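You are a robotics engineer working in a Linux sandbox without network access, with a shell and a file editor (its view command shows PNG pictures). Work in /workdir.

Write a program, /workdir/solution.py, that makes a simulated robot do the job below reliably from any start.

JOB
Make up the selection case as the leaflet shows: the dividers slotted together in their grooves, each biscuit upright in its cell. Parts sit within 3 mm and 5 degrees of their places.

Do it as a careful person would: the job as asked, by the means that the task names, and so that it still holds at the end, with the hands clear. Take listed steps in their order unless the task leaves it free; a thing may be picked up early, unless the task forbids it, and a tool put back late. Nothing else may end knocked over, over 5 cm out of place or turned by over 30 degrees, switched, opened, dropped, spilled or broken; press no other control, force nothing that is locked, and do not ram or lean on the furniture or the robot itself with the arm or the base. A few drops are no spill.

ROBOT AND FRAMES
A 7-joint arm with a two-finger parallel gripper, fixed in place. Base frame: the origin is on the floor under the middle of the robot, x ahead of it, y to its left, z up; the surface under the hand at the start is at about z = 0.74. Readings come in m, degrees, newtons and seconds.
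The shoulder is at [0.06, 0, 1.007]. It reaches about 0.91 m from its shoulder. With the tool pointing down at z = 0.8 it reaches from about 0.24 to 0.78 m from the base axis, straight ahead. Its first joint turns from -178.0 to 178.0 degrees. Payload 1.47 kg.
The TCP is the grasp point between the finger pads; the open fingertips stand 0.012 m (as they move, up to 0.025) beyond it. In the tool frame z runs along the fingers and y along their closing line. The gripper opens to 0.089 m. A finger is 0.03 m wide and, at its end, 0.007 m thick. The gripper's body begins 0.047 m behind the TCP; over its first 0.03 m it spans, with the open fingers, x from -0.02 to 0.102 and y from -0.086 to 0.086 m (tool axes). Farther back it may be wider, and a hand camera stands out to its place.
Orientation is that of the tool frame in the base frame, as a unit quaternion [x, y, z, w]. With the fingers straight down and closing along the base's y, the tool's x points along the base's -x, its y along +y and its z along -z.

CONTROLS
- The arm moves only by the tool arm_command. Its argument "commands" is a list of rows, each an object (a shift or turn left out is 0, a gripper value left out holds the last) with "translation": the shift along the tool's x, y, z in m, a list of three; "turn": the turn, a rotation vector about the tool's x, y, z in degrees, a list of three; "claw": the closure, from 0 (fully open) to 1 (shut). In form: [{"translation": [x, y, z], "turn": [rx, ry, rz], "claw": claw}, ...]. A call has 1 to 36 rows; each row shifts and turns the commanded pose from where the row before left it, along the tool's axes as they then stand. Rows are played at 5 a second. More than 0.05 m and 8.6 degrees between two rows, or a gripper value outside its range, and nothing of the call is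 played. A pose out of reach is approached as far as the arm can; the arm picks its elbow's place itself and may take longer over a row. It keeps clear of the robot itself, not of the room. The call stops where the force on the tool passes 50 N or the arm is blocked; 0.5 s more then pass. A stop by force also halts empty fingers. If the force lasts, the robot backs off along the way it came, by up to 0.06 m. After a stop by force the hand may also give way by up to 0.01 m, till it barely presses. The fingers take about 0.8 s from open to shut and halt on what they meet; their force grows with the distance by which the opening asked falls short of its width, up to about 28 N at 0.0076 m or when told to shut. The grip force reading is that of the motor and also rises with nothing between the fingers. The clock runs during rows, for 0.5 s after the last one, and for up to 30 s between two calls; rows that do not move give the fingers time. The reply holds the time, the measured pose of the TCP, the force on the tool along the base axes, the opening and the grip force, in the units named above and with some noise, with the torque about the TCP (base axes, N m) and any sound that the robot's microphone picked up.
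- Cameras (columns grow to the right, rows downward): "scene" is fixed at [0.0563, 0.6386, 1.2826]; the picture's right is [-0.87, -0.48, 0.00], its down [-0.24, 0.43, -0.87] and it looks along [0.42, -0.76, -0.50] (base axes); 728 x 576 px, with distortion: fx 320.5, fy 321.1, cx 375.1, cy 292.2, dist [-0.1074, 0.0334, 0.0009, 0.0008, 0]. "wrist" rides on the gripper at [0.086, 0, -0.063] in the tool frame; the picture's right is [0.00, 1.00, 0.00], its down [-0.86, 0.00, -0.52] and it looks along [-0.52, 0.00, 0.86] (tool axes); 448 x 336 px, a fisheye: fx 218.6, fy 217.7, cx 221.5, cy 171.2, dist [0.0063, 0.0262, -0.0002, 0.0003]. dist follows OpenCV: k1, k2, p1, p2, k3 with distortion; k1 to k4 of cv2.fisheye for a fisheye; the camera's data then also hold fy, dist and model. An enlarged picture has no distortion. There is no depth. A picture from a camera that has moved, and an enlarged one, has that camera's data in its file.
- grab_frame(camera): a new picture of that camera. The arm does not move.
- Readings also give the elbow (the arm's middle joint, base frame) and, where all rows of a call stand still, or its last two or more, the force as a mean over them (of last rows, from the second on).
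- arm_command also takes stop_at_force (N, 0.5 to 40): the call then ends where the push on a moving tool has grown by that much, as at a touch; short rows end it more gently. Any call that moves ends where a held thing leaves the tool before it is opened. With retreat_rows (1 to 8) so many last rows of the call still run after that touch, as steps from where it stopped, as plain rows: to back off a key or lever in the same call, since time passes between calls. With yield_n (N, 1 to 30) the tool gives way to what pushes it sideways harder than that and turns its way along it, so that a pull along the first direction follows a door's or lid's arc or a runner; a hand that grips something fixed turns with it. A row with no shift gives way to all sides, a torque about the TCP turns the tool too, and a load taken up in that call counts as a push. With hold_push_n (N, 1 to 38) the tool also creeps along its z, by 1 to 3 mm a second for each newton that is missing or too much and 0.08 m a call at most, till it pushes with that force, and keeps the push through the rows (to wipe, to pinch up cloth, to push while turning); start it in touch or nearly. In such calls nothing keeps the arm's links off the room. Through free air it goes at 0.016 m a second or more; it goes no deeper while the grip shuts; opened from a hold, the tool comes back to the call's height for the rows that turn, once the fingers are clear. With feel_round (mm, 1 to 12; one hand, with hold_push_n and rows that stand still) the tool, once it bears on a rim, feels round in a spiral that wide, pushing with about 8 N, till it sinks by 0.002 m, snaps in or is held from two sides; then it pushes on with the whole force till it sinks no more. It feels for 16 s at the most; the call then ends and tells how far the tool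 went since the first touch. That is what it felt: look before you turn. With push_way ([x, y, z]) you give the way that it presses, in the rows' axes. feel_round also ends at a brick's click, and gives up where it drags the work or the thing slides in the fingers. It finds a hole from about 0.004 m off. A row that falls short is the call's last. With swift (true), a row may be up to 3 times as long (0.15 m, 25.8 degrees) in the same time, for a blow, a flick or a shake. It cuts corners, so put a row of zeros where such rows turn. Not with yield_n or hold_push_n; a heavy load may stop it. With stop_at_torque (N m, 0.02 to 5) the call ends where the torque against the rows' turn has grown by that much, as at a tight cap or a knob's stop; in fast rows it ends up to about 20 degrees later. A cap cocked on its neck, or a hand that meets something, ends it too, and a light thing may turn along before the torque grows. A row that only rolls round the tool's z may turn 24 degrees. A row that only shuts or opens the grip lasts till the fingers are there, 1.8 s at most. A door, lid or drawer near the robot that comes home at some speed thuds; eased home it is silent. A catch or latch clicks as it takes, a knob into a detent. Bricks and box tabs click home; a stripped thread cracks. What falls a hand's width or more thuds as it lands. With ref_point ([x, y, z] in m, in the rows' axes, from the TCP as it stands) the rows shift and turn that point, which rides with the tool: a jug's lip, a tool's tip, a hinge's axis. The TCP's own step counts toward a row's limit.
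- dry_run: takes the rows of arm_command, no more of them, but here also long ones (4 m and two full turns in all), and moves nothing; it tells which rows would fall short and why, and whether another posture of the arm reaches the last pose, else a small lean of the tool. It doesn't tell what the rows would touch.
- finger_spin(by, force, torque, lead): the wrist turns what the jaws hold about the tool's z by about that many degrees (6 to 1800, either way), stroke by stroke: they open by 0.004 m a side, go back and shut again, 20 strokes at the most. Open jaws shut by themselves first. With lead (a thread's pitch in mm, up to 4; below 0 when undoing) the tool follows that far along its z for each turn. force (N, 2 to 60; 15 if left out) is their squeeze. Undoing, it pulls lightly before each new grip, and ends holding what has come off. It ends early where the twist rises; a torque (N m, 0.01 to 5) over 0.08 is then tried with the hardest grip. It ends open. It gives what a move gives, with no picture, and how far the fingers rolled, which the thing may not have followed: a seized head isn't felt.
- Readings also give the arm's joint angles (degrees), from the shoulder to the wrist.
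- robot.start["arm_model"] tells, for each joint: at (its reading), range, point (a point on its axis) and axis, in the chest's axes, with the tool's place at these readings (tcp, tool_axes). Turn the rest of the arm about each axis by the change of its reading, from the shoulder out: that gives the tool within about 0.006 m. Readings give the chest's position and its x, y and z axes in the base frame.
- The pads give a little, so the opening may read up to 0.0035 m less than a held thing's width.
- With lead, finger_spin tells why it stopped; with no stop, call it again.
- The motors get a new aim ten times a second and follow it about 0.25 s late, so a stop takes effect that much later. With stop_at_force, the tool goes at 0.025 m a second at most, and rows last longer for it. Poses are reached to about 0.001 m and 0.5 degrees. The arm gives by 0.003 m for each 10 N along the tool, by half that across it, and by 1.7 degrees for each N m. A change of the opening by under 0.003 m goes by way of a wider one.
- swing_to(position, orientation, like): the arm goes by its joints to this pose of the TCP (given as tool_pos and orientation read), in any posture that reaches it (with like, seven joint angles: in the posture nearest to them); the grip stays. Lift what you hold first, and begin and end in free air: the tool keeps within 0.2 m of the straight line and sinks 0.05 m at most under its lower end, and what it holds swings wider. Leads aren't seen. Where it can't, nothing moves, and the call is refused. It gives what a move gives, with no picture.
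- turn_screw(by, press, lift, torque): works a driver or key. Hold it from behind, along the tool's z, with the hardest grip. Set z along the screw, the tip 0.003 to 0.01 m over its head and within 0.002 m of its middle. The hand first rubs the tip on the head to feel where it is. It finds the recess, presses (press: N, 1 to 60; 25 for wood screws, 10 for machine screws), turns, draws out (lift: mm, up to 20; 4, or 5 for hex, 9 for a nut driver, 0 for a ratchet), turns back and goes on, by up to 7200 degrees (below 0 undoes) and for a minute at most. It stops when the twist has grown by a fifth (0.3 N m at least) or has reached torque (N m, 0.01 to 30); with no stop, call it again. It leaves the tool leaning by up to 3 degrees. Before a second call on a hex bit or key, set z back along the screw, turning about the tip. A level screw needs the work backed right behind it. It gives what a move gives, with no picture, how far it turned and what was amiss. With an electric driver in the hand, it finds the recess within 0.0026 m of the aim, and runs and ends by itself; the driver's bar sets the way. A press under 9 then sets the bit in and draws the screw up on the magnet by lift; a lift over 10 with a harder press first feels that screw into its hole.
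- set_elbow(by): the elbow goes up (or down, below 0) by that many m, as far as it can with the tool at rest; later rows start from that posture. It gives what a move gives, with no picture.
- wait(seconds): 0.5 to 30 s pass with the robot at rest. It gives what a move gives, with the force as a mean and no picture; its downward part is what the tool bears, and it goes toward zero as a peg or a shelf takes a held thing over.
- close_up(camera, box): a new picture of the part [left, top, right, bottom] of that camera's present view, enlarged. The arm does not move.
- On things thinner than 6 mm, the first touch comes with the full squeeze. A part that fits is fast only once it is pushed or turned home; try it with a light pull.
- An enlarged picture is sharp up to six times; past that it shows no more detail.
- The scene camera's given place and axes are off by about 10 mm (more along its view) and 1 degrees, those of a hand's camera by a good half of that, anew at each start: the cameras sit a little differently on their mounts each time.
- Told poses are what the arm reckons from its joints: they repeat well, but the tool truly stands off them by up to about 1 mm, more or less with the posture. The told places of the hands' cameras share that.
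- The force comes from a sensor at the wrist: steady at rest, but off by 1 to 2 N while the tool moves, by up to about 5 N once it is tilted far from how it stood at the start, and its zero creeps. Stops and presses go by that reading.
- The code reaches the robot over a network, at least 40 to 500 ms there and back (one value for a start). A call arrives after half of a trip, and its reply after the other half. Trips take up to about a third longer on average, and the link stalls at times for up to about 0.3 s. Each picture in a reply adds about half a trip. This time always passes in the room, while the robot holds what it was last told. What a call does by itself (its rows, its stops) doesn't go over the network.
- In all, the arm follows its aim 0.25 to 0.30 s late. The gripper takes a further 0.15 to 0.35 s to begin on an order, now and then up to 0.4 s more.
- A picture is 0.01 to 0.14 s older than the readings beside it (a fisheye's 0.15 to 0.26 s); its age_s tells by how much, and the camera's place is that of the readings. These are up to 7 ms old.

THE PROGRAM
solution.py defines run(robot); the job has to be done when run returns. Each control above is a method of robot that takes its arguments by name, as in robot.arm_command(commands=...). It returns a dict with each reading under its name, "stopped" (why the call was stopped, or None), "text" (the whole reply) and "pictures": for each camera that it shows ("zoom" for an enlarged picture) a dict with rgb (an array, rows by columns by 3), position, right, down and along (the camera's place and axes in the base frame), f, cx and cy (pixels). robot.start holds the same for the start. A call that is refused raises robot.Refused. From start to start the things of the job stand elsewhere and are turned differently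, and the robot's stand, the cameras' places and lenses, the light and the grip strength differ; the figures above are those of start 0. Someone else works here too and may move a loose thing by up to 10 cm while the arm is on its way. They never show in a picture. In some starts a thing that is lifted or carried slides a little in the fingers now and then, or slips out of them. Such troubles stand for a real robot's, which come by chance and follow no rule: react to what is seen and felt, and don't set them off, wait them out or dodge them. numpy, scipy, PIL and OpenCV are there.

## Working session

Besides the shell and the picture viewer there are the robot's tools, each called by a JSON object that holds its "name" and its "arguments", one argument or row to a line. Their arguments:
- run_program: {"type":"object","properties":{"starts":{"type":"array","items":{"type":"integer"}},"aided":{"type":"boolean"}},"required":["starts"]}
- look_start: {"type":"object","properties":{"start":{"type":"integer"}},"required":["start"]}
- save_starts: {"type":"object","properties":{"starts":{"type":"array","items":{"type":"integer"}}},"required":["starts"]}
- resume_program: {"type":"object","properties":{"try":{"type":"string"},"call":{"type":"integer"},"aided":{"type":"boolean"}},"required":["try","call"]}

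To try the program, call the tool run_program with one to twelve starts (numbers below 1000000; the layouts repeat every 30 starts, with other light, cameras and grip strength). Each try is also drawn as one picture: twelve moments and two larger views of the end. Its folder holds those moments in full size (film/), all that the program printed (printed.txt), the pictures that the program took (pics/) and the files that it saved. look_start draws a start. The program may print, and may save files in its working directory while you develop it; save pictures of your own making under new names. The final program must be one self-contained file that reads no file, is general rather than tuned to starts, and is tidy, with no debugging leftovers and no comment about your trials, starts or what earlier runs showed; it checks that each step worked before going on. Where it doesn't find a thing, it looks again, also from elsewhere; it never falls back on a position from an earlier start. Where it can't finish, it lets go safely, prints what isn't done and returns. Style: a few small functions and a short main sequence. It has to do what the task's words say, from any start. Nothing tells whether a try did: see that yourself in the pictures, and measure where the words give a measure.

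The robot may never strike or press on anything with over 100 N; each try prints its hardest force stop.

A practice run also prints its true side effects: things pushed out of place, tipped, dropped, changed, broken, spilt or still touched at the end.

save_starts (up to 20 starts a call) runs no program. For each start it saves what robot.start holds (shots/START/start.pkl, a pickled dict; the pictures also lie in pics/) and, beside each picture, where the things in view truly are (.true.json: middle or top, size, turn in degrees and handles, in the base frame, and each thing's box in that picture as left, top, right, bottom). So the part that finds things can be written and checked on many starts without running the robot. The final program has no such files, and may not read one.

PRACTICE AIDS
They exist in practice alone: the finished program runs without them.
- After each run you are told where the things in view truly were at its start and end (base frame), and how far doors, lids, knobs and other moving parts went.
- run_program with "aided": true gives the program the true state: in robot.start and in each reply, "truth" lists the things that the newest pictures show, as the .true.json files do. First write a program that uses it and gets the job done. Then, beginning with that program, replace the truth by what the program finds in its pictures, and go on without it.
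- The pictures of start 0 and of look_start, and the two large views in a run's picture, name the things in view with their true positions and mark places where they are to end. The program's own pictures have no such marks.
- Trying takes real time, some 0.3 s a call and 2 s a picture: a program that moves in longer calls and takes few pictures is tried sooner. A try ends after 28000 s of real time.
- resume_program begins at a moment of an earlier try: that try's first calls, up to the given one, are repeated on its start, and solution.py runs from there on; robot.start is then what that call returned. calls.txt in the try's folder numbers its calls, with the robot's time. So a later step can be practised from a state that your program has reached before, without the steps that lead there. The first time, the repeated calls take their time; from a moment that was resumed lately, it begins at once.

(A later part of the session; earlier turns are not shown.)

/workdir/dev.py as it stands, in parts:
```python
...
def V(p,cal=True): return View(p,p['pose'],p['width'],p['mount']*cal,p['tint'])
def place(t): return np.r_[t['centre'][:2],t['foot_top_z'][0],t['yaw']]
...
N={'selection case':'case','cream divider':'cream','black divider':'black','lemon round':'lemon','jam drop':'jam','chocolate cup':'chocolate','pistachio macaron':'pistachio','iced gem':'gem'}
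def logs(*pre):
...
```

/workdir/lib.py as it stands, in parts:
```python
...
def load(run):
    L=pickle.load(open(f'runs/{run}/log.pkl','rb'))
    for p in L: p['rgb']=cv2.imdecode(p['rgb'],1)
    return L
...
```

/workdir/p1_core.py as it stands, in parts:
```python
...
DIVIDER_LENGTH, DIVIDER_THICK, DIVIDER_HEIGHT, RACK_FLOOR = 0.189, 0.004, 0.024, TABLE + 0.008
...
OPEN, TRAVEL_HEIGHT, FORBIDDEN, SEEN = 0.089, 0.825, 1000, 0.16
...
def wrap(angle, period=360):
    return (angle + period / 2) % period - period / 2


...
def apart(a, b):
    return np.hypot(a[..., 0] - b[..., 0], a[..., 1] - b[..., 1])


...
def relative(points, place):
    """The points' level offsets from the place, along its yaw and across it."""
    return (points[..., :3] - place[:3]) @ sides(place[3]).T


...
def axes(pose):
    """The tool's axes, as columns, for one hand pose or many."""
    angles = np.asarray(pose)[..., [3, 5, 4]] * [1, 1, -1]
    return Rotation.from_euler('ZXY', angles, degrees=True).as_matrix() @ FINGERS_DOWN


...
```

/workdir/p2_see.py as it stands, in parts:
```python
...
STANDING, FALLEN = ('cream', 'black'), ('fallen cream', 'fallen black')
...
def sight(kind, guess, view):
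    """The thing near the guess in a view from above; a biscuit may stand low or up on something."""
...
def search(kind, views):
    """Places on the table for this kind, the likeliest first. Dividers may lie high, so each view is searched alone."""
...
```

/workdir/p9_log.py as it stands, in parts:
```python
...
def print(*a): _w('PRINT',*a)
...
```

```bash
cd /workdir && cat p4_job.py
```

```text
# ---------------------------------------------------------------- handling

# The hand poses in which a thing can be taken, and the fingers' opening as they come, hold and leave.
Hold = namedtuple('Hold', 'poses wide shut free')


def hold_for(bench, thing):
    kind, place, _ = thing
    foot, lengthwise = place[:3], place[3] + np.array([0, 180])
    if kind in STANDING:
        return Hold(reaching(foot + 0.018 * Z, 0.014, lengthwise, range(0, 36, 5), (0, -3, 3)), 0.026, 0.0, 0.02)
    if kind in FALLEN:
        return Hold(reaching(foot - 0.004 * Z, 0.0247, lengthwise, range(0, 36, 5)), 0.033, 0.02, 0.033)
    if bench.over_case(place) and foot[2] < CASE_FLOOR + 0.01:
        inward = -np.clip(wrap(relative(place, bench.case), PITCH), -0.0025, 0.0025) @ sides(bench.case[3])
        tips = np.r_[foot[:2], CASE_FLOOR + 0.0185] + inward
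        return Hold(reaching(tips, 0.0237, bench.case[3] + np.arange(0, 360, 90), range(0, 21, 5)), 0.0425, 0.032, 0.0425)
    if kind in TUMBLED:
        return Hold(reaching(foot + 0.015 * Z, 0.016, lengthwise, (-15, 20, 40, 60)), 0.064, 0.033, 0.054)
    headings = range(-150, 151, 10)
    return Hold(np.r_[reaching(foot + 0.0155 * Z, 0.0237, headings, range(0, 21, 5)),
                      reaching(foot + 0.0175 * Z, 0.018, headings, range(25, 71, 5))], 0.054, 0.034, 0.0425)


def landings(thing, grasp, goal):
    """The hand poses that bring a thing, taken with this grasp, onto the goal."""
    kind, place, _ = thing
    if kind in FALLEN:
        turns = np.array([180 * (abs(wrap(grasp[3] - place[3])) > 90)])
    else:
        turns = np.arange(0, 360, 180 if kind in STANDING else 90)
    held = (grasp[:3] - place[:3]) @ sides(grasp[3])[0], grasp[2] - place[2] - 0.012
    turned = grid(wrap(goal[3] + turns), [grasp[4]], (0, -3, 3) if kind in STANDING else [0]).reshape(-1, 3)
    offsets = Rotation.from_euler('ZX', turned[:, ::2], degrees=True).apply([held[0], 0, held[1]])
    return np.c_[goal[:3] + 0.012 * Z + offsets, turned]


def plan_grasp(bench, thing, part):
    """The grasp that suits both the taking and the placing."""
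    hold, goal = hold_for(bench, thing), bench.goal(bench.corner(thing.kind) if thing.kind in FALLEN else part)
    ends = np.concatenate([landings(thing, grasp, goal) for grasp in hold.poses])
    placing = bench.effort(ends, hold.free, goal).reshape(len(hold.poses), -1).min(1)
    return bench.choose(hold.poses, hold.wide, thing.place, np.minimum(placing, 100))


def approach(arm, bench, guess, part):
    """Confirms and measures a thing from two sides. Gives it, with the hand near its grasp, or else None."""
    arm.grip(hold_for(bench, guess).wide)
    above = bench.look_from(viewpoints(plan_grasp(bench, guess, part), part.kind)[0])
    cup = next(cups(guess.kind, [above], guess.place, (0.05, 0.05)), None) if guess.kind in TUMBLED else None
    kinds = [kind for kind in SEARCHES if kind.endswith(part.kind)]
    thing = max((sight(kind, guess.place, above) for kind in kinds), key=lambda thing: thing.score)
    if thing.score < SEEN or bench.is_home(thing):
        return cup
    if thing.kind in FALLEN:
        return top_to_left(thing, above)
    aside = bench.look_from(viewpoints(plan_grasp(bench, thing, part), part.kind)[1])
    if bench.over_case(thing.place):
        bench.track_case([above, aside])
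    thing = triangulate(thing, above, aside)
    return thing if thing.score >= SEEN and flank_fits(thing, aside) else cup


def find(arm, bench, part):
    """Goes to a thing of the part's kind, and looks round afresh where there is none as expected."""
    for shift, tries in ((None, 1), (0.0, 4), (0.075, 6), (-0.075, 8)):
        if shift is not None:
            bench.survey(shift)
        for _ in range(tries):
            guess = bench.take_guess(part.kind)
            with contextlib.suppress(OutOfReach):
                thing = guess and approach(arm, bench, guess, part)
                if thing:
                    return thing
    raise Missing('it is not to be found within reach')


def sits_at(thing, goal, tolerance):
    kind, place, score = thing
    aligned = kind in TOPPINGS or abs(wrap(place[3] - goal[3], 360 if kind in FALLEN else 180)) < 5
    down = place[2] - goal[2] < (0.003 if kind in STANDING else 0.025 if kind in FALLEN else 0.01)
    return score >= SEEN and aligned and down and apart(place, goal) < tolerance


def release(arm, opening):
    arm.grip(opening)
    arm.move(backed(arm.pose, 0.022), hover(arm.pose), step=0.02)


def pick(arm, bench, hold, grasps, leeway=0.01):
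    """Tries the grasps in turn, each to within the leeway of its depth, and lifts. Gives the pose that took hold."""
    for grasp in grasps:
        bench.travel(hover(grasp))
        arm.grip(hold.wide)
        arm.settle(backed(grasp, 0.012 + leeway))
        short = arm.lower(grasp, force=4)
        if short < leeway:
            if short > 0.0015:
                arm.move(shifted(arm.pose, 0.0005 * Z))
            arm.grip(hold.shut)
        if arm.holding:
            arm.taken_from = arm.pose, hold.wide
            arm.move(shifted(arm.pose, 0.025 * Z), step=0.01)
            return arm.taken_from[0]
        release(arm, hold.wide)
    raise EmptyHanded('the fingers did not get hold of it')


def set_down(arm, bench, pose, opening):
    bench.travel(hover(pose))
    arm.lower(shifted(pose, -0.006 * Z))
    release(arm, opening)


def put_aside(arm, bench, thing, grasp):
    """Sets a held biscuit down where it is easy to take; a tumbled one gets a quarter turn on the way."""
    if thing.kind in TUMBLED:
        grasp = reaching(thing.place[:3] + 0.012 * Z, 0.016, [0], [62])[0]
    spot = bench.free_spot(thing.place, grasp)
    set_down(arm, bench, shifted(grasp, spot[:3] - thing.place[:3]), 0.054)
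    return Thing(thing.kind, spot, 1.0)


def carry(arm, bench, part, thing, grasp, opening):
    """Brings the held thing over its goal, and gives its landing pose once the case is seen to be there."""
    def landing():
        return bench.choose(landings(thing, grasp, bench.goal(part)), opening, bench.goal(part))

    for attempt in range(5):
        views = [bench.look_from(pose) for pose in viewpoints(landing(), 'case')]
        if not arm.holding:
            raise Trouble('it slipped out of the fingers')
        if bench.track_case(views):
            return landing()
        if attempt % 2:
            bench.survey()
    raise Trouble('the case cannot be measured')


def slot_in(arm, landing):
    """Pushes a divider home; where it catches, it is tried a little farther along."""
    for nudge in (0, 0.0015, -0.0015, 0.003, -0.003):
        aim = shifted(landing, nudge * bearing(landing[3]) - 0.002 * Z)
        arm.settle(shifted(aim, 0.038 * Z))
        height = arm.lower(aim, force=5)
        for _ in range(2):
            if height > 0.006:
                height = arm.lower(aim, force=6)
        if height < 0.01:
            return
    raise Trouble('the divider does not go into its grooves')


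def stand_in(arm, landing):
    """Lowers a thing in the case, as deep as the fingers fit between the walls."""
    tips = landing[2] + fingertip(arm.opening) * axes(landing)[2, 2] - CASE_FLOOR
    aim = shifted(landing, max(0.018 - tips, 0) * Z)
    arm.settle(shifted(aim, 0.03 * Z))
    if arm.lower(aim) > 0.009 and arm.lower(aim) > 0.009:
        raise Trouble('something is in its way in the case')
    if apart(arm.pose, aim) > 0.0004:
        arm.move(np.r_[aim[:2], arm.pose[2:]])


def drag_clear(arm, bench, grasp):
    """Feels which side of a fallen divider is blocked, and draws it the other way with the fingertips on its face."""
    def feel(shift):
        bench.travel(hover(shifted(grasp, shift)))
        return arm.lower(shifted(grasp, shift - 0.02 * Z))

    arm.grip(0.0)
    away = min(np.outer([0.02, -0.02], sides(grasp[3])[1]), key=feel)
    feel(0 * Z)
    pressed = shifted(arm.pose, -0.003 * Z)
    arm.move(pressed, shifted(pressed, 0.8 * away), step=0.003, stop_at_force=12)
    arm.move(hover(arm.pose))


def rescue(arm, bench, thing):
    """Lays or stands a dropped divider across a corner of the case. Gives it as it should then be."""
    hold, rest = hold_for(bench, thing), bench.corner(thing.kind)
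    middle = plan_grasp(bench, thing, rest)
    aside, deeper = [0.05, 0.0035] @ sides(middle[3]), -0.015 * Z * (thing.kind in FALLEN)
    try:
        grasp = pick(arm, bench, hold, [middle, shifted(middle, deeper + aside), shifted(middle, deeper - aside)],
                     leeway=0.035)
    except EmptyHanded:
        if thing.kind in FALLEN:
            drag_clear(arm, bench, middle)
        raise
    arm.move(hover(arm.pose))
    set_down(arm, bench, carry(arm, bench, rest, thing, grasp, hold.free), hold.free)
    return Thing(thing.kind, bench.goal(rest), 1.0)


def bring(arm, bench, part, thing):
    """Takes the thing to the part's place, or to a halt on the way there. Gives it as it should then stand."""
    astray = thing.kind in FALLEN or thing.kind in STANDING and thing.place[2] > RACK_FLOOR + 0.004
    if astray and not sits_at(thing, bench.goal(bench.corner(thing.kind)), 0.005):
        return rescue(arm, bench, thing)
    if thing.kind in FALLEN:
        hold = Hold(scoops(thing.place), 0.026, 0.0, 0.02)
        grasp = pick(arm, bench, hold, [bench.choose(hold.poses, hold.wide, thing.place)], leeway=0.02)
        thing = Thing(part.kind, shifted(grasp[:4], -0.032 * Z), thing.score)
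    else:
        hold = hold_for(bench, thing)
        grasp = pick(arm, bench, hold, [plan_grasp(bench, thing, part)])
    if thing.kind in TUMBLED or thing.kind in TOPPINGS and grasp[4] > 22:  # such a lean does not fit into a cell
        return put_aside(arm, bench, thing, grasp)
    landing = carry(arm, bench, part, thing, grasp, hold.free)
    (slot_in if part.kind in STANDING else stand_in)(arm, landing)
    release(arm, hold.free)
    return Thing(part.kind, bench.goal(part), 1.0)


def free_hand(arm, bench):
    """Puts back what a failed step left in the hand."""
    bench.ease_arm()
    if arm.holding:
        set_down(arm, bench, *arm.taken_from)


def title(part):
    return f'{part.kind} {"divider" if part.kind in STANDING else "biscuit"} for place {part.along, part.across}'


def install(arm, bench, part):
    """Fetches the part and puts it in the case, till it is seen to sit in its place; tells whether it does."""
    for attempt in range(15):
        try:
            free_hand(arm, bench)
            thing = find(arm, bench, part)
            tolerance = 0.02 if part.kind in STANDING else 0.002 if attempt < 5 else 0.0025
            if thing.kind == part.kind and sits_at(thing, bench.goal(part), tolerance):
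                bench.done.append(part)
                return True
            moved = bring(arm, bench, part, thing)
            bench.loose.append(moved)
        except Trouble as trouble:
            print(f'{title(part)}: {trouble}')
            if isinstance(trouble, Missing):
                break
            bench.loose = []
    return False


# ---------------------------------------------------------------- the job

def get_ready(arm, bench):
    arm.unwind()
    for shift in (0.0, 0.0, 0.06):
        with contextlib.suppress(Trouble):
            return bench.tune_camera(shift)
    raise Trouble('the case cannot be made out')


def fill_case(arm, bench):
    for part in PARTS:
        if part not in bench.done and not install(arm, bench, part) and part.kind in STANDING:
            raise Trouble('the biscuits cannot go in without the dividers')


def look_over(arm, bench):
    """Checks the filled case, and sees again to each biscuit that no longer seems to sit in its place."""
    free_hand(arm, bench)
    arm.grip(OPEN)
    views = bench.case_views()
    if not bench.track_case(views):
        bench.survey()
    for part in [part for part in bench.done if part.kind in TOPPINGS
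                 and not sits_at(measure(part.kind, bench.goal(part), views), bench.goal(part), 0.0022)]:
        bench.done.remove(part)
        bench.loose.append(Thing(part.kind, bench.goal(part), 1.0))
        install(arm, bench, part)


def run(robot):
    arm = Arm(robot)
    bench = Bench(arm)
    try:
        get_ready(arm, bench)
        fill_case(arm, bench)
        look_over(arm, bench)
    except (Trouble, robot.Refused) as trouble:
        print(f'Stopped: {trouble}')
    with contextlib.suppress(Trouble, robot.Refused):
        free_hand(arm, bench)
        bench.travel(REST)
    left = [title(part) for part in PARTS if part not in bench.done]
    print('Not done: ' + ', '.join(left) if left else 'The selection case is made up.')
```

```bash
cd /workdir && cat p9_log.py build.py inj_drop.py inj_div.py rep.py tr.py t_im.py dev.py ed.py; ls; ls runs | tail -30
```

```text
# ================= development only =================
import pickle as _pk, traceback as _tb, time as _time
np.set_printoptions(suppress=True, linewidth=220, precision=4)
_N={'selection case':'case','cream divider':'cream','black divider':'black','lemon round':'lemon','jam drop':'jam','chocolate cup':'chocolate','pistachio macaron':'pistachio','iced gem':'gem'}
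_f=open('trace.txt','w'); _G={'truth':[],'log':[],'t':0,'tag':''}; _print=print
def _w(*a): _print('%6.1f'%_G['t'],*a,file=_f,flush=True)
def print(*a): _w('PRINT',*a)
def _true(kind,p):
    T=[t for t in _G['truth'] if _N.get(t['name'])==kind.split()[-1]]
    return min(T,key=lambda t:np.hypot(*(np.array(t['centre'][:2])-p[:2]))) if T else None
def _err(th):
    t=_true(th.kind,th.place); s='%s %s s%.2f'%(th.kind,th.place,th.score)
    if t: s+=' err %s dyaw %.1f tilt %s'%(((th.place[:3]-np.r_[t['centre'][:2],t['foot_top_z'][0]])*1e3).round(1),wrap(th.place[3]-t['yaw'],180)*(th.kind not in TOPPINGS),t['tilt'])
    return s
def _hook(owner,name,before=None,after=None):
    get=(lambda:owner[name]) if isinstance(owner,dict) else (lambda:getattr(owner,name))
    try: fn=get()
    except (KeyError,AttributeError): return
    def g(*a,**k):
        if before: before(*a,**k)
        old=_G['tag']; _G['tag']=old+'/'+name
        try: r=fn(*a,**k)
        finally: _G['tag']=old
        if after: after(r,*a,**k)
        return r
    owner.__setitem__(name,g) if isinstance(owner,dict) else setattr(owner,name,g)
class _Robot:
    def __init__(s,r): s.r=r; s.start=r.start; s.Refused=r.Refused
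    def __getattr__(s,n):
        def g(**k):
            r=getattr(s.r,n)(**k); _G['t']=r.get('time_s',_G['t'])
            if r.get('truth') and n=='grab_frame': _G['truth']=r['truth']
            if 'short' in r['text']: _w('SHORT',r['text'][:300],r['joint angles'])
            if 'thud' in r['text'] or 'click' in r['text']: _w('SOUND',r['text'][-120:])
            if r.get('stopped') and 'as was asked' not in r['stopped']: _w('STOP',r['stopped'][:80],r['tool_pos'],r['gripper_width'])
            return r
        return g
def _looked(v,arm):
    _G['log'].append(dict(v.picture,rgb=cv2.imencode('.png',v.picture['rgb'])[1],tag=_G['tag'],part=tuple(_G.get('part',())),pose=v.pose,width=v.opening,mount=arm.mount,tint=arm.tint,truth=_G['truth'],time=_G['t'],joints=arm.reading['joint angles']))
_g=globals()
_hook(Arm,'look',after=_looked)
_hook(Bench,'__init__',after=lambda r,b,a:_G.update(bench=b,arm=a))
_hook(Arm,'lower',after=lambda r,a,p,**k:_w('   lower',((a.pose-p)[:3]*1e3).round(1),a.reading['ft_force']))
_hook(Bench,'scan',before=lambda *a:_w('scan'))
_hook(Bench,'list_loose',after=lambda r,b,*a:_w('loose',' '.join('%s(%.2f,%.2f)%.2f'%(t.kind[:3]+t.kind[4:7]*(' ' in t.kind),*t.place[:2],t.score) for t in b.loose)))
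_hook(Bench,'free_spot',after=lambda r,*a:_w('  spot',r))
_hook(_g,'calibrate',after=lambda r,*a:_w('cal',r))
_hook(_g,'measure',after=lambda r,*a,**k:'sight' in _G['tag'] or 'triang' in _G['tag'] or _w('  measure',len(_G['log'])-1,_G['tag'].split('/')[-1],_err(r)))
_hook(_g,'sight',after=lambda r,*a,**k:_w('  sight',len(_G['log'])-1,_err(r)))
_hook(_g,'triangulate',after=lambda r,*a,**k:_w('  tri',len(_G['log'])-1,_err(r)))
_hook(Arm,'unwind',before=lambda a:_w('UNWIND',a.reading['joint angles']))
_hook(_g,'stand_in',after=lambda r,a,p:_w('   stood',((a.pose-p)[:3]*1e3).round(1)))
_hook(_g,'install',before=lambda a,b,p:(_G.update(part=p),_w('INSTALL',tuple(p))))
_hook(_g,'pick',after=lambda r,a,*x,**k:_w('  picked',r,a.opening,a.reading['grasp_force']))
_hook(_g,'sits_at',after=lambda r,t,g,tol:apart(t.place,g)<0.03 and _w('  SITS',r,t.kind,(np.r_[relative(t.place,g),t.place[2]-g[2]]*1e3).round(1),'s%.2f'%t.score))
_hook(_g,'top_to_left',after=lambda r,*a:_w('  top_to_left',r.place,{k:v for k,v in (_true(r.kind,r.place) or {}).items() if k in('tilt','foot_top_z')}))
for _n in ('set_down','look_over','drag_clear','rescue'): _hook(_g,_n,before=lambda *a,_n=_n,**k:_w('  '+_n.upper()))
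#INJECT
_run=run
def run(robot):
    try:
        _run(_Robot(robot)); _G['arm'].look(); b=_G['bench']; C=_true('case',b.case)
        if C:
            b.case=np.r_[C['centre'][:2],TABLE,b.case[3]+wrap(C['yaw']-b.case[3],180)]; o=[]
            for p in PARTS:
                g=b.goal(p); t=_true(p.kind,g); o.append((np.linalg.norm(np.r_[t['centre'][:2],t['foot_top_z'][0]]-g[:3])*1e3,t['tilt']) if t else (999,0))
            _w('END',np.array(o)[:,0].round(1),'tilt',np.array(o)[:,1].max(),'cpu',round(_time.process_time()))
    except Exception: _w('CRASH',_tb.format_exc())
    finally: _pk.dump(_G['log'],open('log.pkl','wb'))
import sys
s=''.join(open(f).read() for f in ('p1_core.py','p2_see.py','p3_plan.py','p4_job.py'))
if sys.argv[1:]!=['final']: s+=open('p9_log.py').read().replace('#INJECT',''.join(open(f).read() for f in sys.argv[1:]))
open('solution.py','w').write(s); compile(s,'solution.py','exec'); print(s.count('\n'),'lines')
_rng=None; _play=Arm.play; _G['drop']=None; _G['dropped']=set()
def _after_grip(r,arm,opening):
    global _rng
    _rng=_rng or np.random.default_rng(int(arm.robot.start['pictures']['wrist']['rgb'].sum())+_SEED)
    p=_G.get('part')
    if _G['tag'].endswith('/pick') and arm.holding and p not in _G['dropped'] and p.kind in _DROP:
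        _G['dropped'].add(p); _G['drop']=int(_rng.integers(2,14))
_hook(Arm,'grip',after=_after_grip)
def _play2(arm,rows,**o):
    k=_G['drop']
    if k is None: return _play(arm,rows,**o)
    if k>=len(rows)-2 and _G['tag'].endswith('/pick'):
        _G['drop']=k-(len(rows)-2); return _play(arm,rows,**o)
    k=min(k,len(rows)-1); _G['drop']=None; rows=[dict(r) for r in rows[:k+3]]; rows[k]['claw']=1-(arm.opening+0.007)/OPEN
    _play(arm,rows+[{},{}]); _play(arm,[{'claw':1-arm.asked/OPEN}]); arm.look()
    t=_true(_G['part'].kind,arm.pose); _w('DROPPED',k,t and (t['centre'],t['yaw'],t['tilt'],t['foot_top_z']))
    raise Trouble('injected drop')
Arm.play=_play2
_DROP=STANDING; _SEED=0; del PARTS[4:]
import sys,glob,re
for f in sorted(glob.glob(f'runs/{sys.argv[1]}*/trace.txt'),key=lambda f:int(re.search(r'start(\d+)',f)[1])):
    T=open(f).read().split('\n'); print(f.split('/')[1],'scans',sum(l.endswith(' scan') for l in T),'picks',sum(' picked' in l for l in T),'miss',sum(' sight' in l and 'fallen' not in l and float(re.search(r' s(-?[\d.]+)',l[14:])[1])<0.18 for l in T))
    for i,l in enumerate(T):
        if re.search('PRINT (?!The sel)|SHORT|SOUND|END|SITS False|top_to_left',l): print('  ',l[:170])
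        if 'CRASH' in l: print('\n'.join(T[-6:]))
import sys,re
T=open(f'runs/{sys.argv[1]}/trace.txt').read().split('\n'); a,b=map(float,sys.argv[2:4]); skip=sys.argv[4] if len(sys.argv)>4 else 'scan|loose|measure'
for l in T:
    try: t=float(l[:6])
    except ValueError: continue
    if a<=t<=b and not re.search(skip,l):
        if ' sight' in l and float(re.search(r' s(-?[\d.]+)',l[14:])[1])<0.1: continue
        l=re.sub(r'(\.\d{3})\d',r'\1',re.sub(r' +',' ',l)); print(l[:150])
from dev import *
ims=[]
for a in sys.argv[1:]:
    r,idx=a.split(':'); L=logs(r)[r]
    for i in idx.split(','):
        p=min(L,key=lambda p:abs(p['time']-float(i[1:]))) if i[0]=='t' else L[int(i)]
        im=bgr(p); cv2.putText(im,'%s %d t%d'%(r[-2:],p['i'],p['time']),(5,20),0,0.6,(0,0,255),2); ims.append(im)
while len(ims)%3: ims.append(ims[0]*0)
cv2.imwrite('/tmp/a.png',np.vstack([np.hstack(ims[i:i+3]) for i in range(0,len(ims),3)]))
import pickle,numpy as np,cv2,sys,time
from mont import mont
np.set_printoptions(suppress=True, linewidth=220, precision=2)
for f in ('p1_core.py','p2_see.py','p3_plan.py'):
    try: exec(compile(open(f).read(),f,'exec'))
    except FileNotFoundError: pass
def data():
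    F=pickle.load(open('fish.pkl','rb')); M=pickle.load(open('mounts.pkl','rb'))
    for r in F:
        for p in F[r]: p['mount'],p['tint']=M[r]; p['run']=r[9:]
    return F
def V(p,cal=True): return View(p,p['pose'],p['width'],p['mount']*cal,p['tint'])
def place(t): return np.r_[t['centre'][:2],t['foot_top_z'][0],t['yaw']]
def true(p,name,near=None):
    near=p['pose'] if near is None else near
    return min((place(t) for t in p['truth'] if t['name']==name),key=lambda q:apart(q,near))
N={'selection case':'case','cream divider':'cream','black divider':'black','lemon round':'lemon','jam drop':'jam','chocolate cup':'chocolate','pistachio macaron':'pistachio','iced gem':'gem'}
def logs(*pre):
    import glob
    from lib import load
    out={}
    for q in pre:
        for d in sorted(glob.glob(f'runs/{q}*')):
            r=d[5:]; out[r]=load(r)
            for i,p in enumerate(out[r]): p['mount'],p['tint']=out[r][-1]['mount'],out[r][-1]['tint']; p['run']=r; p['i']=i
    return out
def truths(p,kind): return [place(t) for t in p['truth'] if N.get(t['name'])==kind]
def scans(L):
    S=[p for p in L if p['tag'].endswith('scan')]; return [S[i:i+4] for i in range(0,len(S)-3,4)]
def bgr(p): return p['rgb'][...,::-1].copy()
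def crop(p,c,R=30,k=3,pts=()):
    v=V(p); c=v.pixels(c).round().astype(int)
    im=cv2.resize(cv2.getRectSubPix(bgr(p),(2*R+1,2*R+1),(float(c[0]),float(c[1]))),None,fx=k,fy=k,interpolation=cv2.INTER_CUBIC)
    for q in (v.pixels(pts) if len(pts) else ()): cv2.circle(im,tuple(((q-c+R+0.5)*k-0.5).round().astype(int)),1,(255,0,0),-1)
    return im
def sub(f,a,b):
    s=open(f).read(); assert s.count(a)>=1,(f,a); open(f,'w').write(s.replace(a,b,1))
def between(f,a,b,new):
    s=open(f).read(); i=s.index(a); j=s.index(b,i) if b else len(s); open(f,'w').write(s[:i]+new+s[j:])
acc.pkl
acc2.pkl
aided.py
bad.pkl
base.py
bis.pkl
build.py
col.pkl
col2.pkl
data.py
dev.py
div.pkl
ed.py
fish.pkl
g2.py
geo.py
inj_div.py
inj_drag.py
inj_drop.py
inj_elbow.py
inj_turn.py
lay.pkl
lib.py
mont.py
mounts.pkl
off.pkl
old
p1_core.py
p2_see.py
p3_plan.py
p4_job.py
p9_log.py
pics
rep.py
runs
scoop_test.py
shots
solution.py
start0
surv_015.pkl
surv_018.pkl
sv.pkl
t_acc.py
t_acc2.py
t_bias.py
t_bias2.py
t_bias3.py
t_bias4.py
t_bias5.py
t_bis.py
t_bis2.py
t_cal.py
t_col.py
t_col2.py
t_det.py
t_det2.py
t_det3.py
t_det4.py
t_det5.py
t_div.py
t_div2.py
t_div3.py
t_face.py
t_fing.py
t_fit.py
t_fit2.py
t_im.py
t_list.py
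t_none.py
t_notch.py
t_plan.py
t_surv.py
t_surv2.py
t_tri.py
t_tum.py
t_v.py
t_x.py
tab.py
tr.py
015_start47
015_start48
015_start49
015_start60
016_start31
017_start37
018_start60
018_start61
018_start62
018_start63
018_start64
018_start65
018_start66
018_start67
019_start66
020_start60
020_start62
020_start64
020_start65
020_start66
020_start68
020_start69
020_start70
021_start65
022_start60
022_start62
022_start64
022_start65
022_start66
022_start68
```

```bash
cd /workdir; cat t_div3.py
```

```text
from dev import *
import dev,os; dev._DBG=G={}; dev._K=eval(os.environ.get("K","(0.4,5)"))
D=logs(*sys.argv[1:]); rng=np.random.default_rng(0); out={}; bad=[]
for r,L in D.items():
    for a,b in zip(L,L[1:]):
        if not(a['part'] and a['part'][0] in STANDING and 0.024<a['width']<0.036 and a['tag'].endswith('/install')): continue
        k=a['part'][0]; va,vb=V(a),V(b); rel=relative(b['pose'],a['pose'])
        prev=L[a['i']-1]
        if prev['tag']==a['tag'] and abs(prev['width']-a['width'])<0.002 and 0.03<apart(prev['pose'],a['pose'])<0.075 and prev['pose'][2]-a['pose'][2]>0.002 and abs(prev['pose'][3]-a['pose'][3])<8 and prev.get('above'): continue
        if a['pose'][2]<0.85: continue
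        a['above']=1
        side=b['tag']==a['tag'] and 0.04<abs(rel[1])<0.07 and abs(rel[0])<0.03 and b['pose'][2]<a['pose'][2]
        tip=a['pose'][:3]+0.014*axes(a['pose'])[:,2]; g=np.r_[tip[:2],RACK_FLOOR,a['pose'][3]]
        TT=[t for t in a['truth'] if N.get(t['name'])==k and (abs(relative(place(t),g))<[0.04,0.02]).all() and abs(wrap(t['yaw']-g[3],180))<10]
        S=[sight(q,g,va) for q in (k,'fallen '+k)]; s=max(S,key=lambda t:t.score); S[1]=S[1]._replace(score=G.get(s.kind,0)); m=triangulate(s,va,vb) if side and s.kind==k and s.score>0.1 else s
        if not TT and max(s.score,m.score)>0.33: bad.append((r[:3]+r[-3:],a['i'],k,'none',0,np.round([S[0].score,S[1].score,m.score],2),m.place))
        if not TT: out.setdefault((k,'none'),[]).append((S[0].score,S[1].score,m.score,0,0,0)); continue
        T=TT[0]; cls='fallen' if 20<T['tilt']<160 else 'case' if T['foot_top_z'][0]<0.747 else 'rack'
        P=place(T)
        if cls=='fallen': P[2]=T['centre'][2]-0.002
        e=np.r_[relative(m.place,np.r_[P[:3],g[3]]),m.place[2]-P[2]]*1e3
        out.setdefault((k,cls+'2'*(m is not s)),[]).append((S[0].score,S[1].score,m.score,*e))
        if (cls!='case' and abs(e[0])>2.2) or abs(e[1])>2 or abs(e[2])>3 or m.score<0.2 or (cls=='fallen')!=(m.kind in FALLEN): bad.append((r[:3]+r[-3:],a['i'],k,cls,T['tilt'],np.round([S[0].score,S[1].score,m.score],2),e.round(1)))
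for key in sorted(out):
    o=np.array(out[key]); print(*key,len(o),*(n+str(np.percentile(o[:,i],[0,50,100]).round(2).tolist()) for i,n in enumerate(('s','f','m'))),o[:,3:].mean(0).round(1),o[:,3:].std(0).round(1))

pickle.dump(bad,open('bad.pkl','wb'))
for x in [x for x in bad if x[3]=='rack'][:15]: print(*x)
```

```bash
cd /workdir && python3 - <<'E'
import glob,re,collections
D=collections.defaultdict(list)
for f in sorted(glob.glob('runs/0[12][0-9]*/trace.txt')):
    if int(f[5:8])<14: continue
    kind=None;last=None
    for l in open(f):
        m=re.search(r"INSTALL \('(\w+)'",l)
        if m: kind=m[1]
        if 'top_to_left' in l: last='f'
        if ' tri ' in l: last='s'
        m=re.search(r'picked \[(.*)\] ([\d.]+) ([\d.]+)',l)
        if m:
            p=[float(x) for x in m[1].split()]
            key=(kind if kind not in('cream','black') else 'div',last,'scoop' if abs(p[5])>30 else 'lean' if p[4]>22 else '')
            D[key].append(round(float(m[2])*1e3))
for k in sorted(D,key=str): print(k,sorted(collections.Counter(D[k]).items()))
E
```

```text
('chocolate', 'f', '') [(40, 2)]
('chocolate', 's', '') [(36, 1), (39, 3), (40, 8)]
('chocolate', None, '') [(38, 1), (39, 4), (40, 16)]
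('div', 'f', '') [(4, 3), (24, 41), (28, 2)]
('div', 'f', 'scoop') [(0, 2), (4, 23)]
('div', 's', '') [(0, 1), (4, 125), (9, 2)]
('div', None, '') [(0, 1), (4, 53), (9, 2)]
('gem', 'f', '') [(40, 2)]
('gem', 's', '') [(39, 2), (40, 9)]
('gem', 's', 'lean') [(40, 1)]
('gem', None, '') [(34, 1), (36, 3), (38, 2), (39, 8), (40, 13)]
('gem', None, 'lean') [(40, 1)]
('jam', 'f', '') [(39, 1), (40, 1)]
('jam', 's', '') [(39, 3), (40, 7)]
('jam', None, '') [(38, 2), (39, 9), (40, 11)]
('jam', None, 'lean') [(39, 2)]
('lemon', 'f', '') [(40, 1)]
('lemon', 's', '') [(39, 1), (40, 4)]
('lemon', 's', 'lean') [(40, 2)]
('lemon', None, '') [(39, 2), (40, 8)]
('lemon', None, 'lean') [(40, 1)]
('pistachio', 'f', '') [(40, 2)]
('pistachio', 's', '') [(39, 3), (40, 7)]
('pistachio', None, '') [(36, 1), (37, 1), (38, 2), (39, 6), (40, 15)]
('pistachio', None, 'lean') [(39, 1)]
```

```bash
cd /workdir && python3 t_im.py 022_start62:64 022_start60:80,92 022_start68:98,99,100 && python3 rep.py 022 | cut -c1-130 | head -90
```

```text
022_start60 scans 9 picks 10 miss 18
     53.2 PRINT cream divider for place (0, 0.5): injected drop
    133.6 PRINT cream divider for place (0, 0.5): the divider does not go into its grooves
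    162.8   top_to_left [ 0.5645  0.0961  0.7652 84.325 ] {'tilt': 90, 'foot_top_z': [0.746, 0.783]}
    189.4   top_to_left [  0.5426   0.0036   0.7707 127.125 ] {'tilt': 90, 'foot_top_z': [0.77, 0.774]}
    237.7 PRINT cream divider for place (0, -0.5): injected drop
    259.2   top_to_left [  0.6116   0.3099   0.7592 -66.35  ] {'tilt': 90, 'foot_top_z': [0.757, 0.761]}
    301.6   top_to_left [  0.5433   0.0023   0.772  127.7   ] {'tilt': 90, 'foot_top_z': [0.77, 0.774]}
    351.5 PRINT black divider for place (0.5, 0): injected drop
    434.9   top_to_left [  0.6139   0.2199   0.7572 -31.575 ] {'tilt': 84, 'foot_top_z': [0.74, 0.773]}
    450.6 PRINT black divider for place (-0.5, 0): injected drop
    575.6 PRINT black divider for place (-0.5, 0): it is not to be found within reach
    575.6 PRINT Stopped: the biscuits cannot go in without the dividers
    578.5 PRINT Not done: black divider for place (-0.5, 0)
    578.5 END [ 0.3  0.3  0.3 62.3] tilt 0.0 cpu 47
022_start62 scans 9 picks 8 miss 18
     60.8 PRINT cream divider for place (0, 0.5): injected drop
     90.7   top_to_left [ 0.5552  0.2756  0.7601 95.    ] {'tilt': 90, 'foot_top_z': [0.757, 0.761]}
    121.8   top_to_left [  0.5515   0.0845   0.7749 417.45  ] {'tilt': 90, 'foot_top_z': [0.77, 0.774]}
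    181.6 PRINT cream divider for place (0, -0.5): injected drop
    267.1 PRINT black divider for place (0.5, 0): injected drop
    437.8 PRINT black divider for place (-0.5, 0): injected drop
    579.4 PRINT black divider for place (-0.5, 0): it is not to be found within reach
    579.4 PRINT Stopped: the biscuits cannot go in without the dividers
    583.8 PRINT Not done: black divider for place (-0.5, 0)
    583.8 END [15.   8.  12.  62.6] tilt 8.0 cpu 45
022_start64 scans 7 picks 10 miss 8
     55.7 PRINT cream divider for place (0, 0.5): injected drop
     80.1   top_to_left [ 0.5739  0.1493  0.7689 69.95  ] {'tilt': 86, 'foot_top_z': [0.746, 0.787]}
    107.4   top_to_left [  0.5359   0.037    0.7747 136.05  ] {'tilt': 90, 'foot_top_z': [0.77, 0.774]}
    161.3 PRINT cream divider for place (0, -0.5): injected drop
    186.0   top_to_left [  0.5661   0.3307   0.7594 -60.05  ] {'tilt': 90, 'foot_top_z': [0.757, 0.761]}
    228.7   top_to_left [  0.5358   0.0358   0.7733 136.85  ] {'tilt': 90, 'foot_top_z': [0.77, 0.774]}
    265.1   top_to_left [  0.5993  -0.0284   0.775  180.8   ] {'tilt': 0, 'foot_top_z': [0.748, 0.772]}
    327.9 PRINT black divider for place (0.5, 0): the fingers did not get hold of it
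    369.8 PRINT black divider for place (0.5, 0): injected drop
    390.7   top_to_left [ 0.5994 -0.0282  0.775   0.75  ] {'tilt': 90, 'foot_top_z': [0.757, 0.761]}
    454.8 PRINT black divider for place (0.5, 0): the fingers did not get hold of it
    524.2   top_to_left [  0.6003   0.2772   0.7583 -40.125 ] {'tilt': 90, 'foot_top_z': [0.757, 0.761]}
    540.2 PRINT black divider for place (-0.5, 0): injected drop
    565.4   top_to_left [  0.5743   0.2515   0.7552 -18.575 ] {'tilt': 82, 'foot_top_z': [0.74, 0.776]}
    596.7   top_to_left [  0.5354   0.0366   0.7679 136.25  ] {'tilt': 90, 'foot_top_z': [0.77, 0.774]}
    660.2 END [0.5 0.5 0.5 0.5] tilt 0.0 cpu 39
022_start65 scans 7 picks 6 miss 20
     60.2 PRINT cream divider for place (0, 0.5): injected drop
    140.2 PRINT cream divider for place (0, -0.5): injected drop
    165.8   top_to_left [  0.5292   0.4264   0.7605 263.425 ] {'tilt': 90, 'foot_top_z': [0.757, 0.761]}
    200.9   top_to_left [  0.5503   0.161    0.7744 135.    ] {'tilt': 90, 'foot_top_z': [0.77, 0.774]}
    226.2 PRINT cream divider for place (0, -0.5): it slipped out of the fingers
    253.5   top_to_left [  0.5493   0.1623   0.7718 135.7   ] {'tilt': 90, 'foot_top_z': [0.77, 0.774]}
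    277.5 PRINT cream divider for place (0, -0.5): it slipped out of the fingers
    432.3 PRINT cream divider for place (0, -0.5): it is not to be found within reach
    432.3 PRINT Stopped: the biscuits cannot go in without the dividers
    436.6 PRINT Not done: cream divider for place (0, -0.5), black divider for place (0.5, 0), black divider for place (-0.5, 0)
    436.6 END [  1.   62.  116.3  63.2] tilt 0.0 cpu 44
022_start66 scans 9 picks 12 miss 11
     52.6 PRINT cream divider for place (0, 0.5): injected drop
    140.6   top_to_left [ 0.4873  0.2808  0.7648 93.3   ] {'tilt': 89, 'foot_top_z': [0.74, 0.79]}
    154.9 PRINT cream divider for place (0, -0.5): injected drop
    177.5   top_to_left [ 0.5199  0.299   0.7626 94.95  ] {'tilt': 89, 'foot_top_z': [0.74, 0.784]}
    211.1   top_to_left [  0.4575   0.1138   0.775  138.225 ] {'tilt': 90, 'foot_top_z': [0.77, 0.774]}
    211.1   SITS False fallen cream [ 2.7 -5.   5. ] s0.28
    239.8   top_to_left [  0.456    0.1087   0.775  134.975 ] {'tilt': 90, 'foot_top_z': [0.77, 0.774]}
    329.8 PRINT black divider for place (0.5, 0): injected drop
    486.8 PRINT black divider for place (-0.5, 0): injected drop
    629.6 END [1. 0. 1. 1.] tilt 0.0 cpu 48
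022_start68 scans 9 picks 10 miss 16
     61.6 PRINT cream divider for place (0, 0.5): injected drop
     90.5   top_to_left [ 0.5612  0.3996  0.7577 92.225 ] {'tilt': 90, 'foot_top_z': [0.757, 0.761]}
    127.8   top_to_left [  0.4493   0.1191   0.7713 133.65  ] {'tilt': 90, 'foot_top_z': [0.77, 0.774]}
    199.6 PRINT cream divider for place (0, -0.5): injected drop
    227.8   top_to_left [  0.5758   0.3671   0.7578 100.95  ] {'tilt': 90, 'foot_top_z': [0.757, 0.761]}
    265.1   top_to_left [  0.4484   0.1172   0.7719 133.3   ] {'tilt': 90, 'foot_top_z': [0.77, 0.774]}
    314.2 SHORT time_s: 314.2
    318.7 SHORT time_s: 318.7
    318.7 PRINT black divider for place (0.5, 0): the arm fell short of its aim
    319.8 SHORT time_s: 319.8
    372.2 PRINT black divider for place (0.5, 0): injected drop
    496.7 PRINT black divider for place (-0.5, 0): injected drop
    655.7 PRINT black divider for place (-0.5, 0): it is not to be found within reach
    655.7 PRINT Stopped: the biscuits cannot go in without the dividers
    660.2 PRINT Not done: black divider for place (-0.5, 0)
    660.2 END [ 1.1  1.1  0.5 59.9] tilt 90.0 cpu 42
```

View /tmp/a.png

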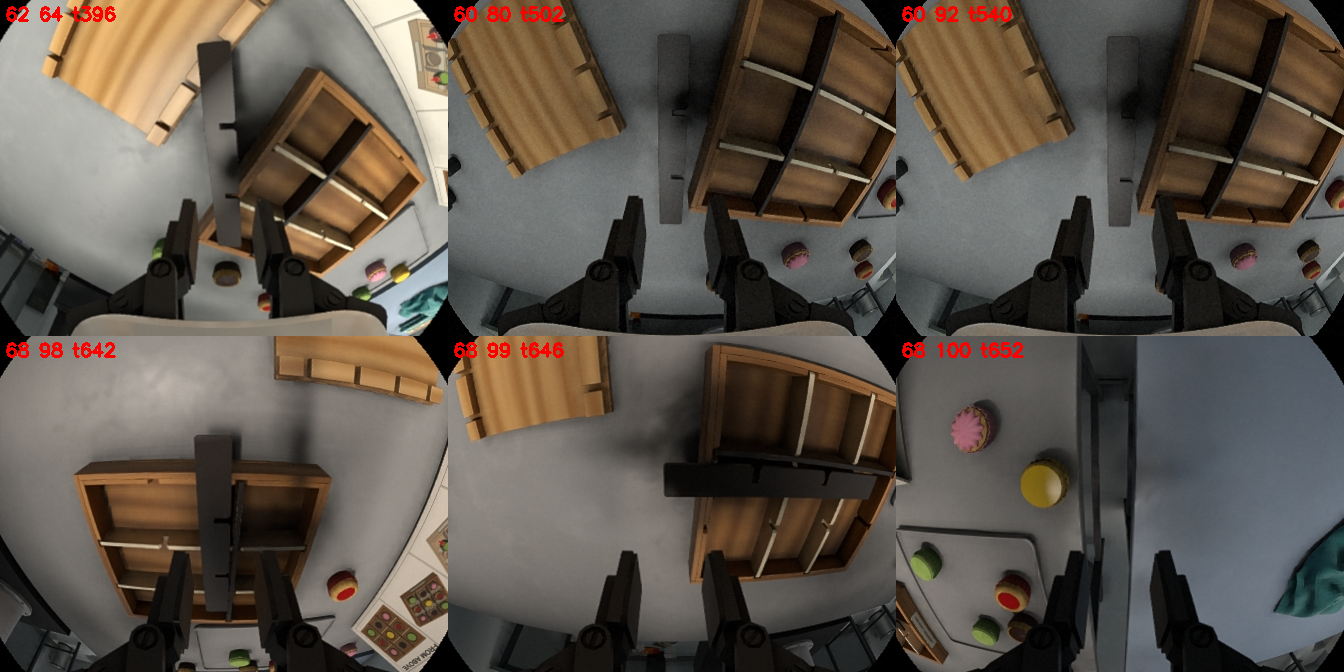

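```bash
cd /workdir && cp p?_*.py old/ && cat > t_fal.py <<'E'
# collects close views (above) of dividers -> fal.pkl
from dev import *
D=logs('015','016','017','018','019','020','021','022'); out=[]
for r,L in D.items():
    for a in L:
        if not(a['part'] and a['part'][0] in STANDING and 0.024<a['width']<0.036 and a['tag'].endswith('/install')): continue
        k=a['part'][0]; prev=L[a['i']-1]
        if prev['tag']==a['tag'] and abs(prev['width']-a['width'])<0.002 and 0.03<apart(prev['pose'],a['pose'])<0.075 and prev['pose'][2]-a['pose'][2]>0.002 and abs(prev['pose'][3]-a['pose'][3])<8 and prev.get('above'): continue
        if a['pose'][2]<0.85: continue
        a['above']=1
        tip=a['pose'][:3]+0.014*axes(a['pose'])[:,2]; g=np.r_[tip[:2],RACK_FLOOR,a['pose'][3]]
        TT=[t for t in a['truth'] if N.get(t['name'])==k and (abs(relative(place(t),g))<[0.05,0.025]).all() and abs(wrap(t['yaw']-g[3],180))<10]
        TT.sort(key=lambda t:-(20<t['tilt']<160))
        T=TT[0] if TT else None
        cls='none' if not T else 'fallen' if 20<T['tilt']<160 else 'case' if T['foot_top_z'][0]<0.747 else 'rack'
        out.append((a,k,g,T,cls))
import collections; print(collections.Counter((k,c) for a,k,g,T,c in out))
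pickle.dump(out,open('fal.pkl','wb'))
E
python3 t_fal.py
cat > t_fal2.py <<'E'
from dev import *
import dev,collections
F=pickle.load(open('fal.pkl','rb')); R=collections.defaultdict(list); t0=time.time()
for a,k,g,T,cls in F:
    if cls not in sys.argv[1:]: continue
    va=V(a); S=[sight(q,g,va) for q in (k,'fallen '+k)]; s=max(S,key=lambda t:t.score); name=a['run'][:3]+a['run'][-3:]+':%d'%a['i']
    if T:
        P=place(T)
        if cls=='fallen': P[2]=T['centre'][2]-0.002
        e=np.r_[np.r_[relative(s.place,np.r_[P[:3],g[3]]),s.place[2]-P[2]]*1e3,wrap(s.place[3]-P[3],180)]
        ok=s.score>=SEEN and (s.kind in FALLEN)==(cls=='fallen') and abs(e[1])<3.5 and abs(e[3])<4 and (cls=='case' or abs(e[0])<(12 if cls=='fallen' else 2.5))
        if not ok: print(name,k,cls,T['tilt'],np.round([x.score for x in S],2),e.round(1))
    else:
        ok=not(s.score>=SEEN and s.kind in FALLEN)
        if not ok: print(name,k,cls,np.round([x.score for x in S],2),s.place)
    R[k,cls].append(ok)
print({k:(sum(v),len(v)) for k,v in R.items()},round(time.time()-t0))
E
python3 t_fal2.py fallen none
```

```text
Counter({('black', 'none'): 180, ('cream', 'fallen'): 112, ('cream', 'case'): 70, ('cream', 'rack'): 63, ('black', 'rack'): 52, ('black', 'fallen'): 44, ('black', 'case'): 27, ('cream', 'none'): 18})
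018t61:14 cream fallen 90 [0. 0.] [  0.6  -0.2 -77.   -0.3]
018t61:29 cream fallen 90 [0. 0.] [  0.6  -0.9 -79.    0.3]
018t61:64 black fallen 89 [0. 0.] [ -1.6  -0.4 -80.    0.5]
018t62:24 cream fallen 90 [0. 0.] [  1.1   0.6 -82.   -0.4]
018t62:39 cream fallen 90 [0. 0.] [  2.4   0.8 -79.    0.3]
018t62:49 cream fallen 91 [ 0.  -0.1] [ -0.4   1.  -79.   -0.1]
018t64:106 black fallen 90 [0.01 0.16] [-38.3   0.6   3.5  -2.1]
018t64:139 black none [0.19 0.2 ] [ 0.6  -0.03  0.76  0.51]
018t64:163 black fallen 90 [ 0.  -0.1] [ 1.  -0.8  8.  -0.2]
018t64:164 black none [0.19 0.2 ] [ 0.59 -0.03  0.76  0.57]
018t64:178 black fallen 90 [0.   0.23] [-0.  -5.7 35.   0.4]
018t64:192 black fallen 90 [0.   0.05] [ 0.7  0.  11.3 -0.7]
018t64:206 black fallen 90 [0.   0.08] [ 0.9  0.2  8.  -0.5]
018t65:51 cream fallen 89 [ 0.   -0.13] [  0.4   1.5 -81.    0.2]
018t65:53 cream fallen 90 [0.02 0.38] [0.4 4.  5.  0.7]
022t60:52 black fallen 84 [-0.02  0.  ] [-0.5  1.1 -6.  -0. ]
022t60:71 black fallen 90 [0.   0.11] [ 14.5 -19.7   0.   -5. ]
022t60:80 black fallen 90 [ 0.  -0.1] [-1.1 -2.1  8.   0.9]
022t60:92 black fallen 90 [ 0.  -0.1] [ 0.4 -0.8  8.   0.8]
022t62:64 black fallen 98 [0.07 0.09] [ -0.1  -9.5 -26.   -7.2]
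022t62:87 black fallen 77 [-0.06 -0.1 ] [-1.  12.6 -4.  -3. ]
022t64:37 black none [0.19 0.21] [ 0.6  -0.03  0.78  0.82]
022t64:51 black none [0.21 0.21] [ 0.6  -0.03  0.78  0.76]
022t64:56 black none [0.21 0.24] [ 0.6  -0.03  0.78  0.88]
022t64:72 black none [0.21 0.21] [ 0.6  -0.03  0.78  0.81]
022t65:29 cream fallen 90 [0.04 0.16] [ 0.6 -0.9  4.4 -0. ]
022t65:43 cream fallen 90 [-0.01  0.13] [ 1.1 -0.4  1.2  0.5]
022t65:44 cream fallen 90 [0.01 0.09] [ 0.1 -0.6  4.   2. ]
022t65:51 cream fallen 90 [ 0.03 -0.1 ] [  1.3   9.8 -22.    0. ]
022t65:52 cream fallen 90 [ 0.02 -0.1 ] [  0.9  10.  -22.    0.1]
022t65:60 cream fallen 90 [0.02 0.16] [ 1.2 -0.3  1.   0.6]
022t65:61 cream fallen 90 [ 0.09 -0.1 ] [  1.4  10.1 -22.    0.1]
{('cream', 'fallen'): (np.int64(98), 112), ('black', 'fallen'): (np.int64(32), 44), ('black', 'none'): (174, 180), ('cream', 'none'): (18, 18)} 22
```

```bash
cd /workdir && python3 t_im.py 018_start64:106,163,178,192,139 022_start60:52,71 022_start62:87 022_start65:29,44,51 022_start64:56
```

```text
(no output)
```

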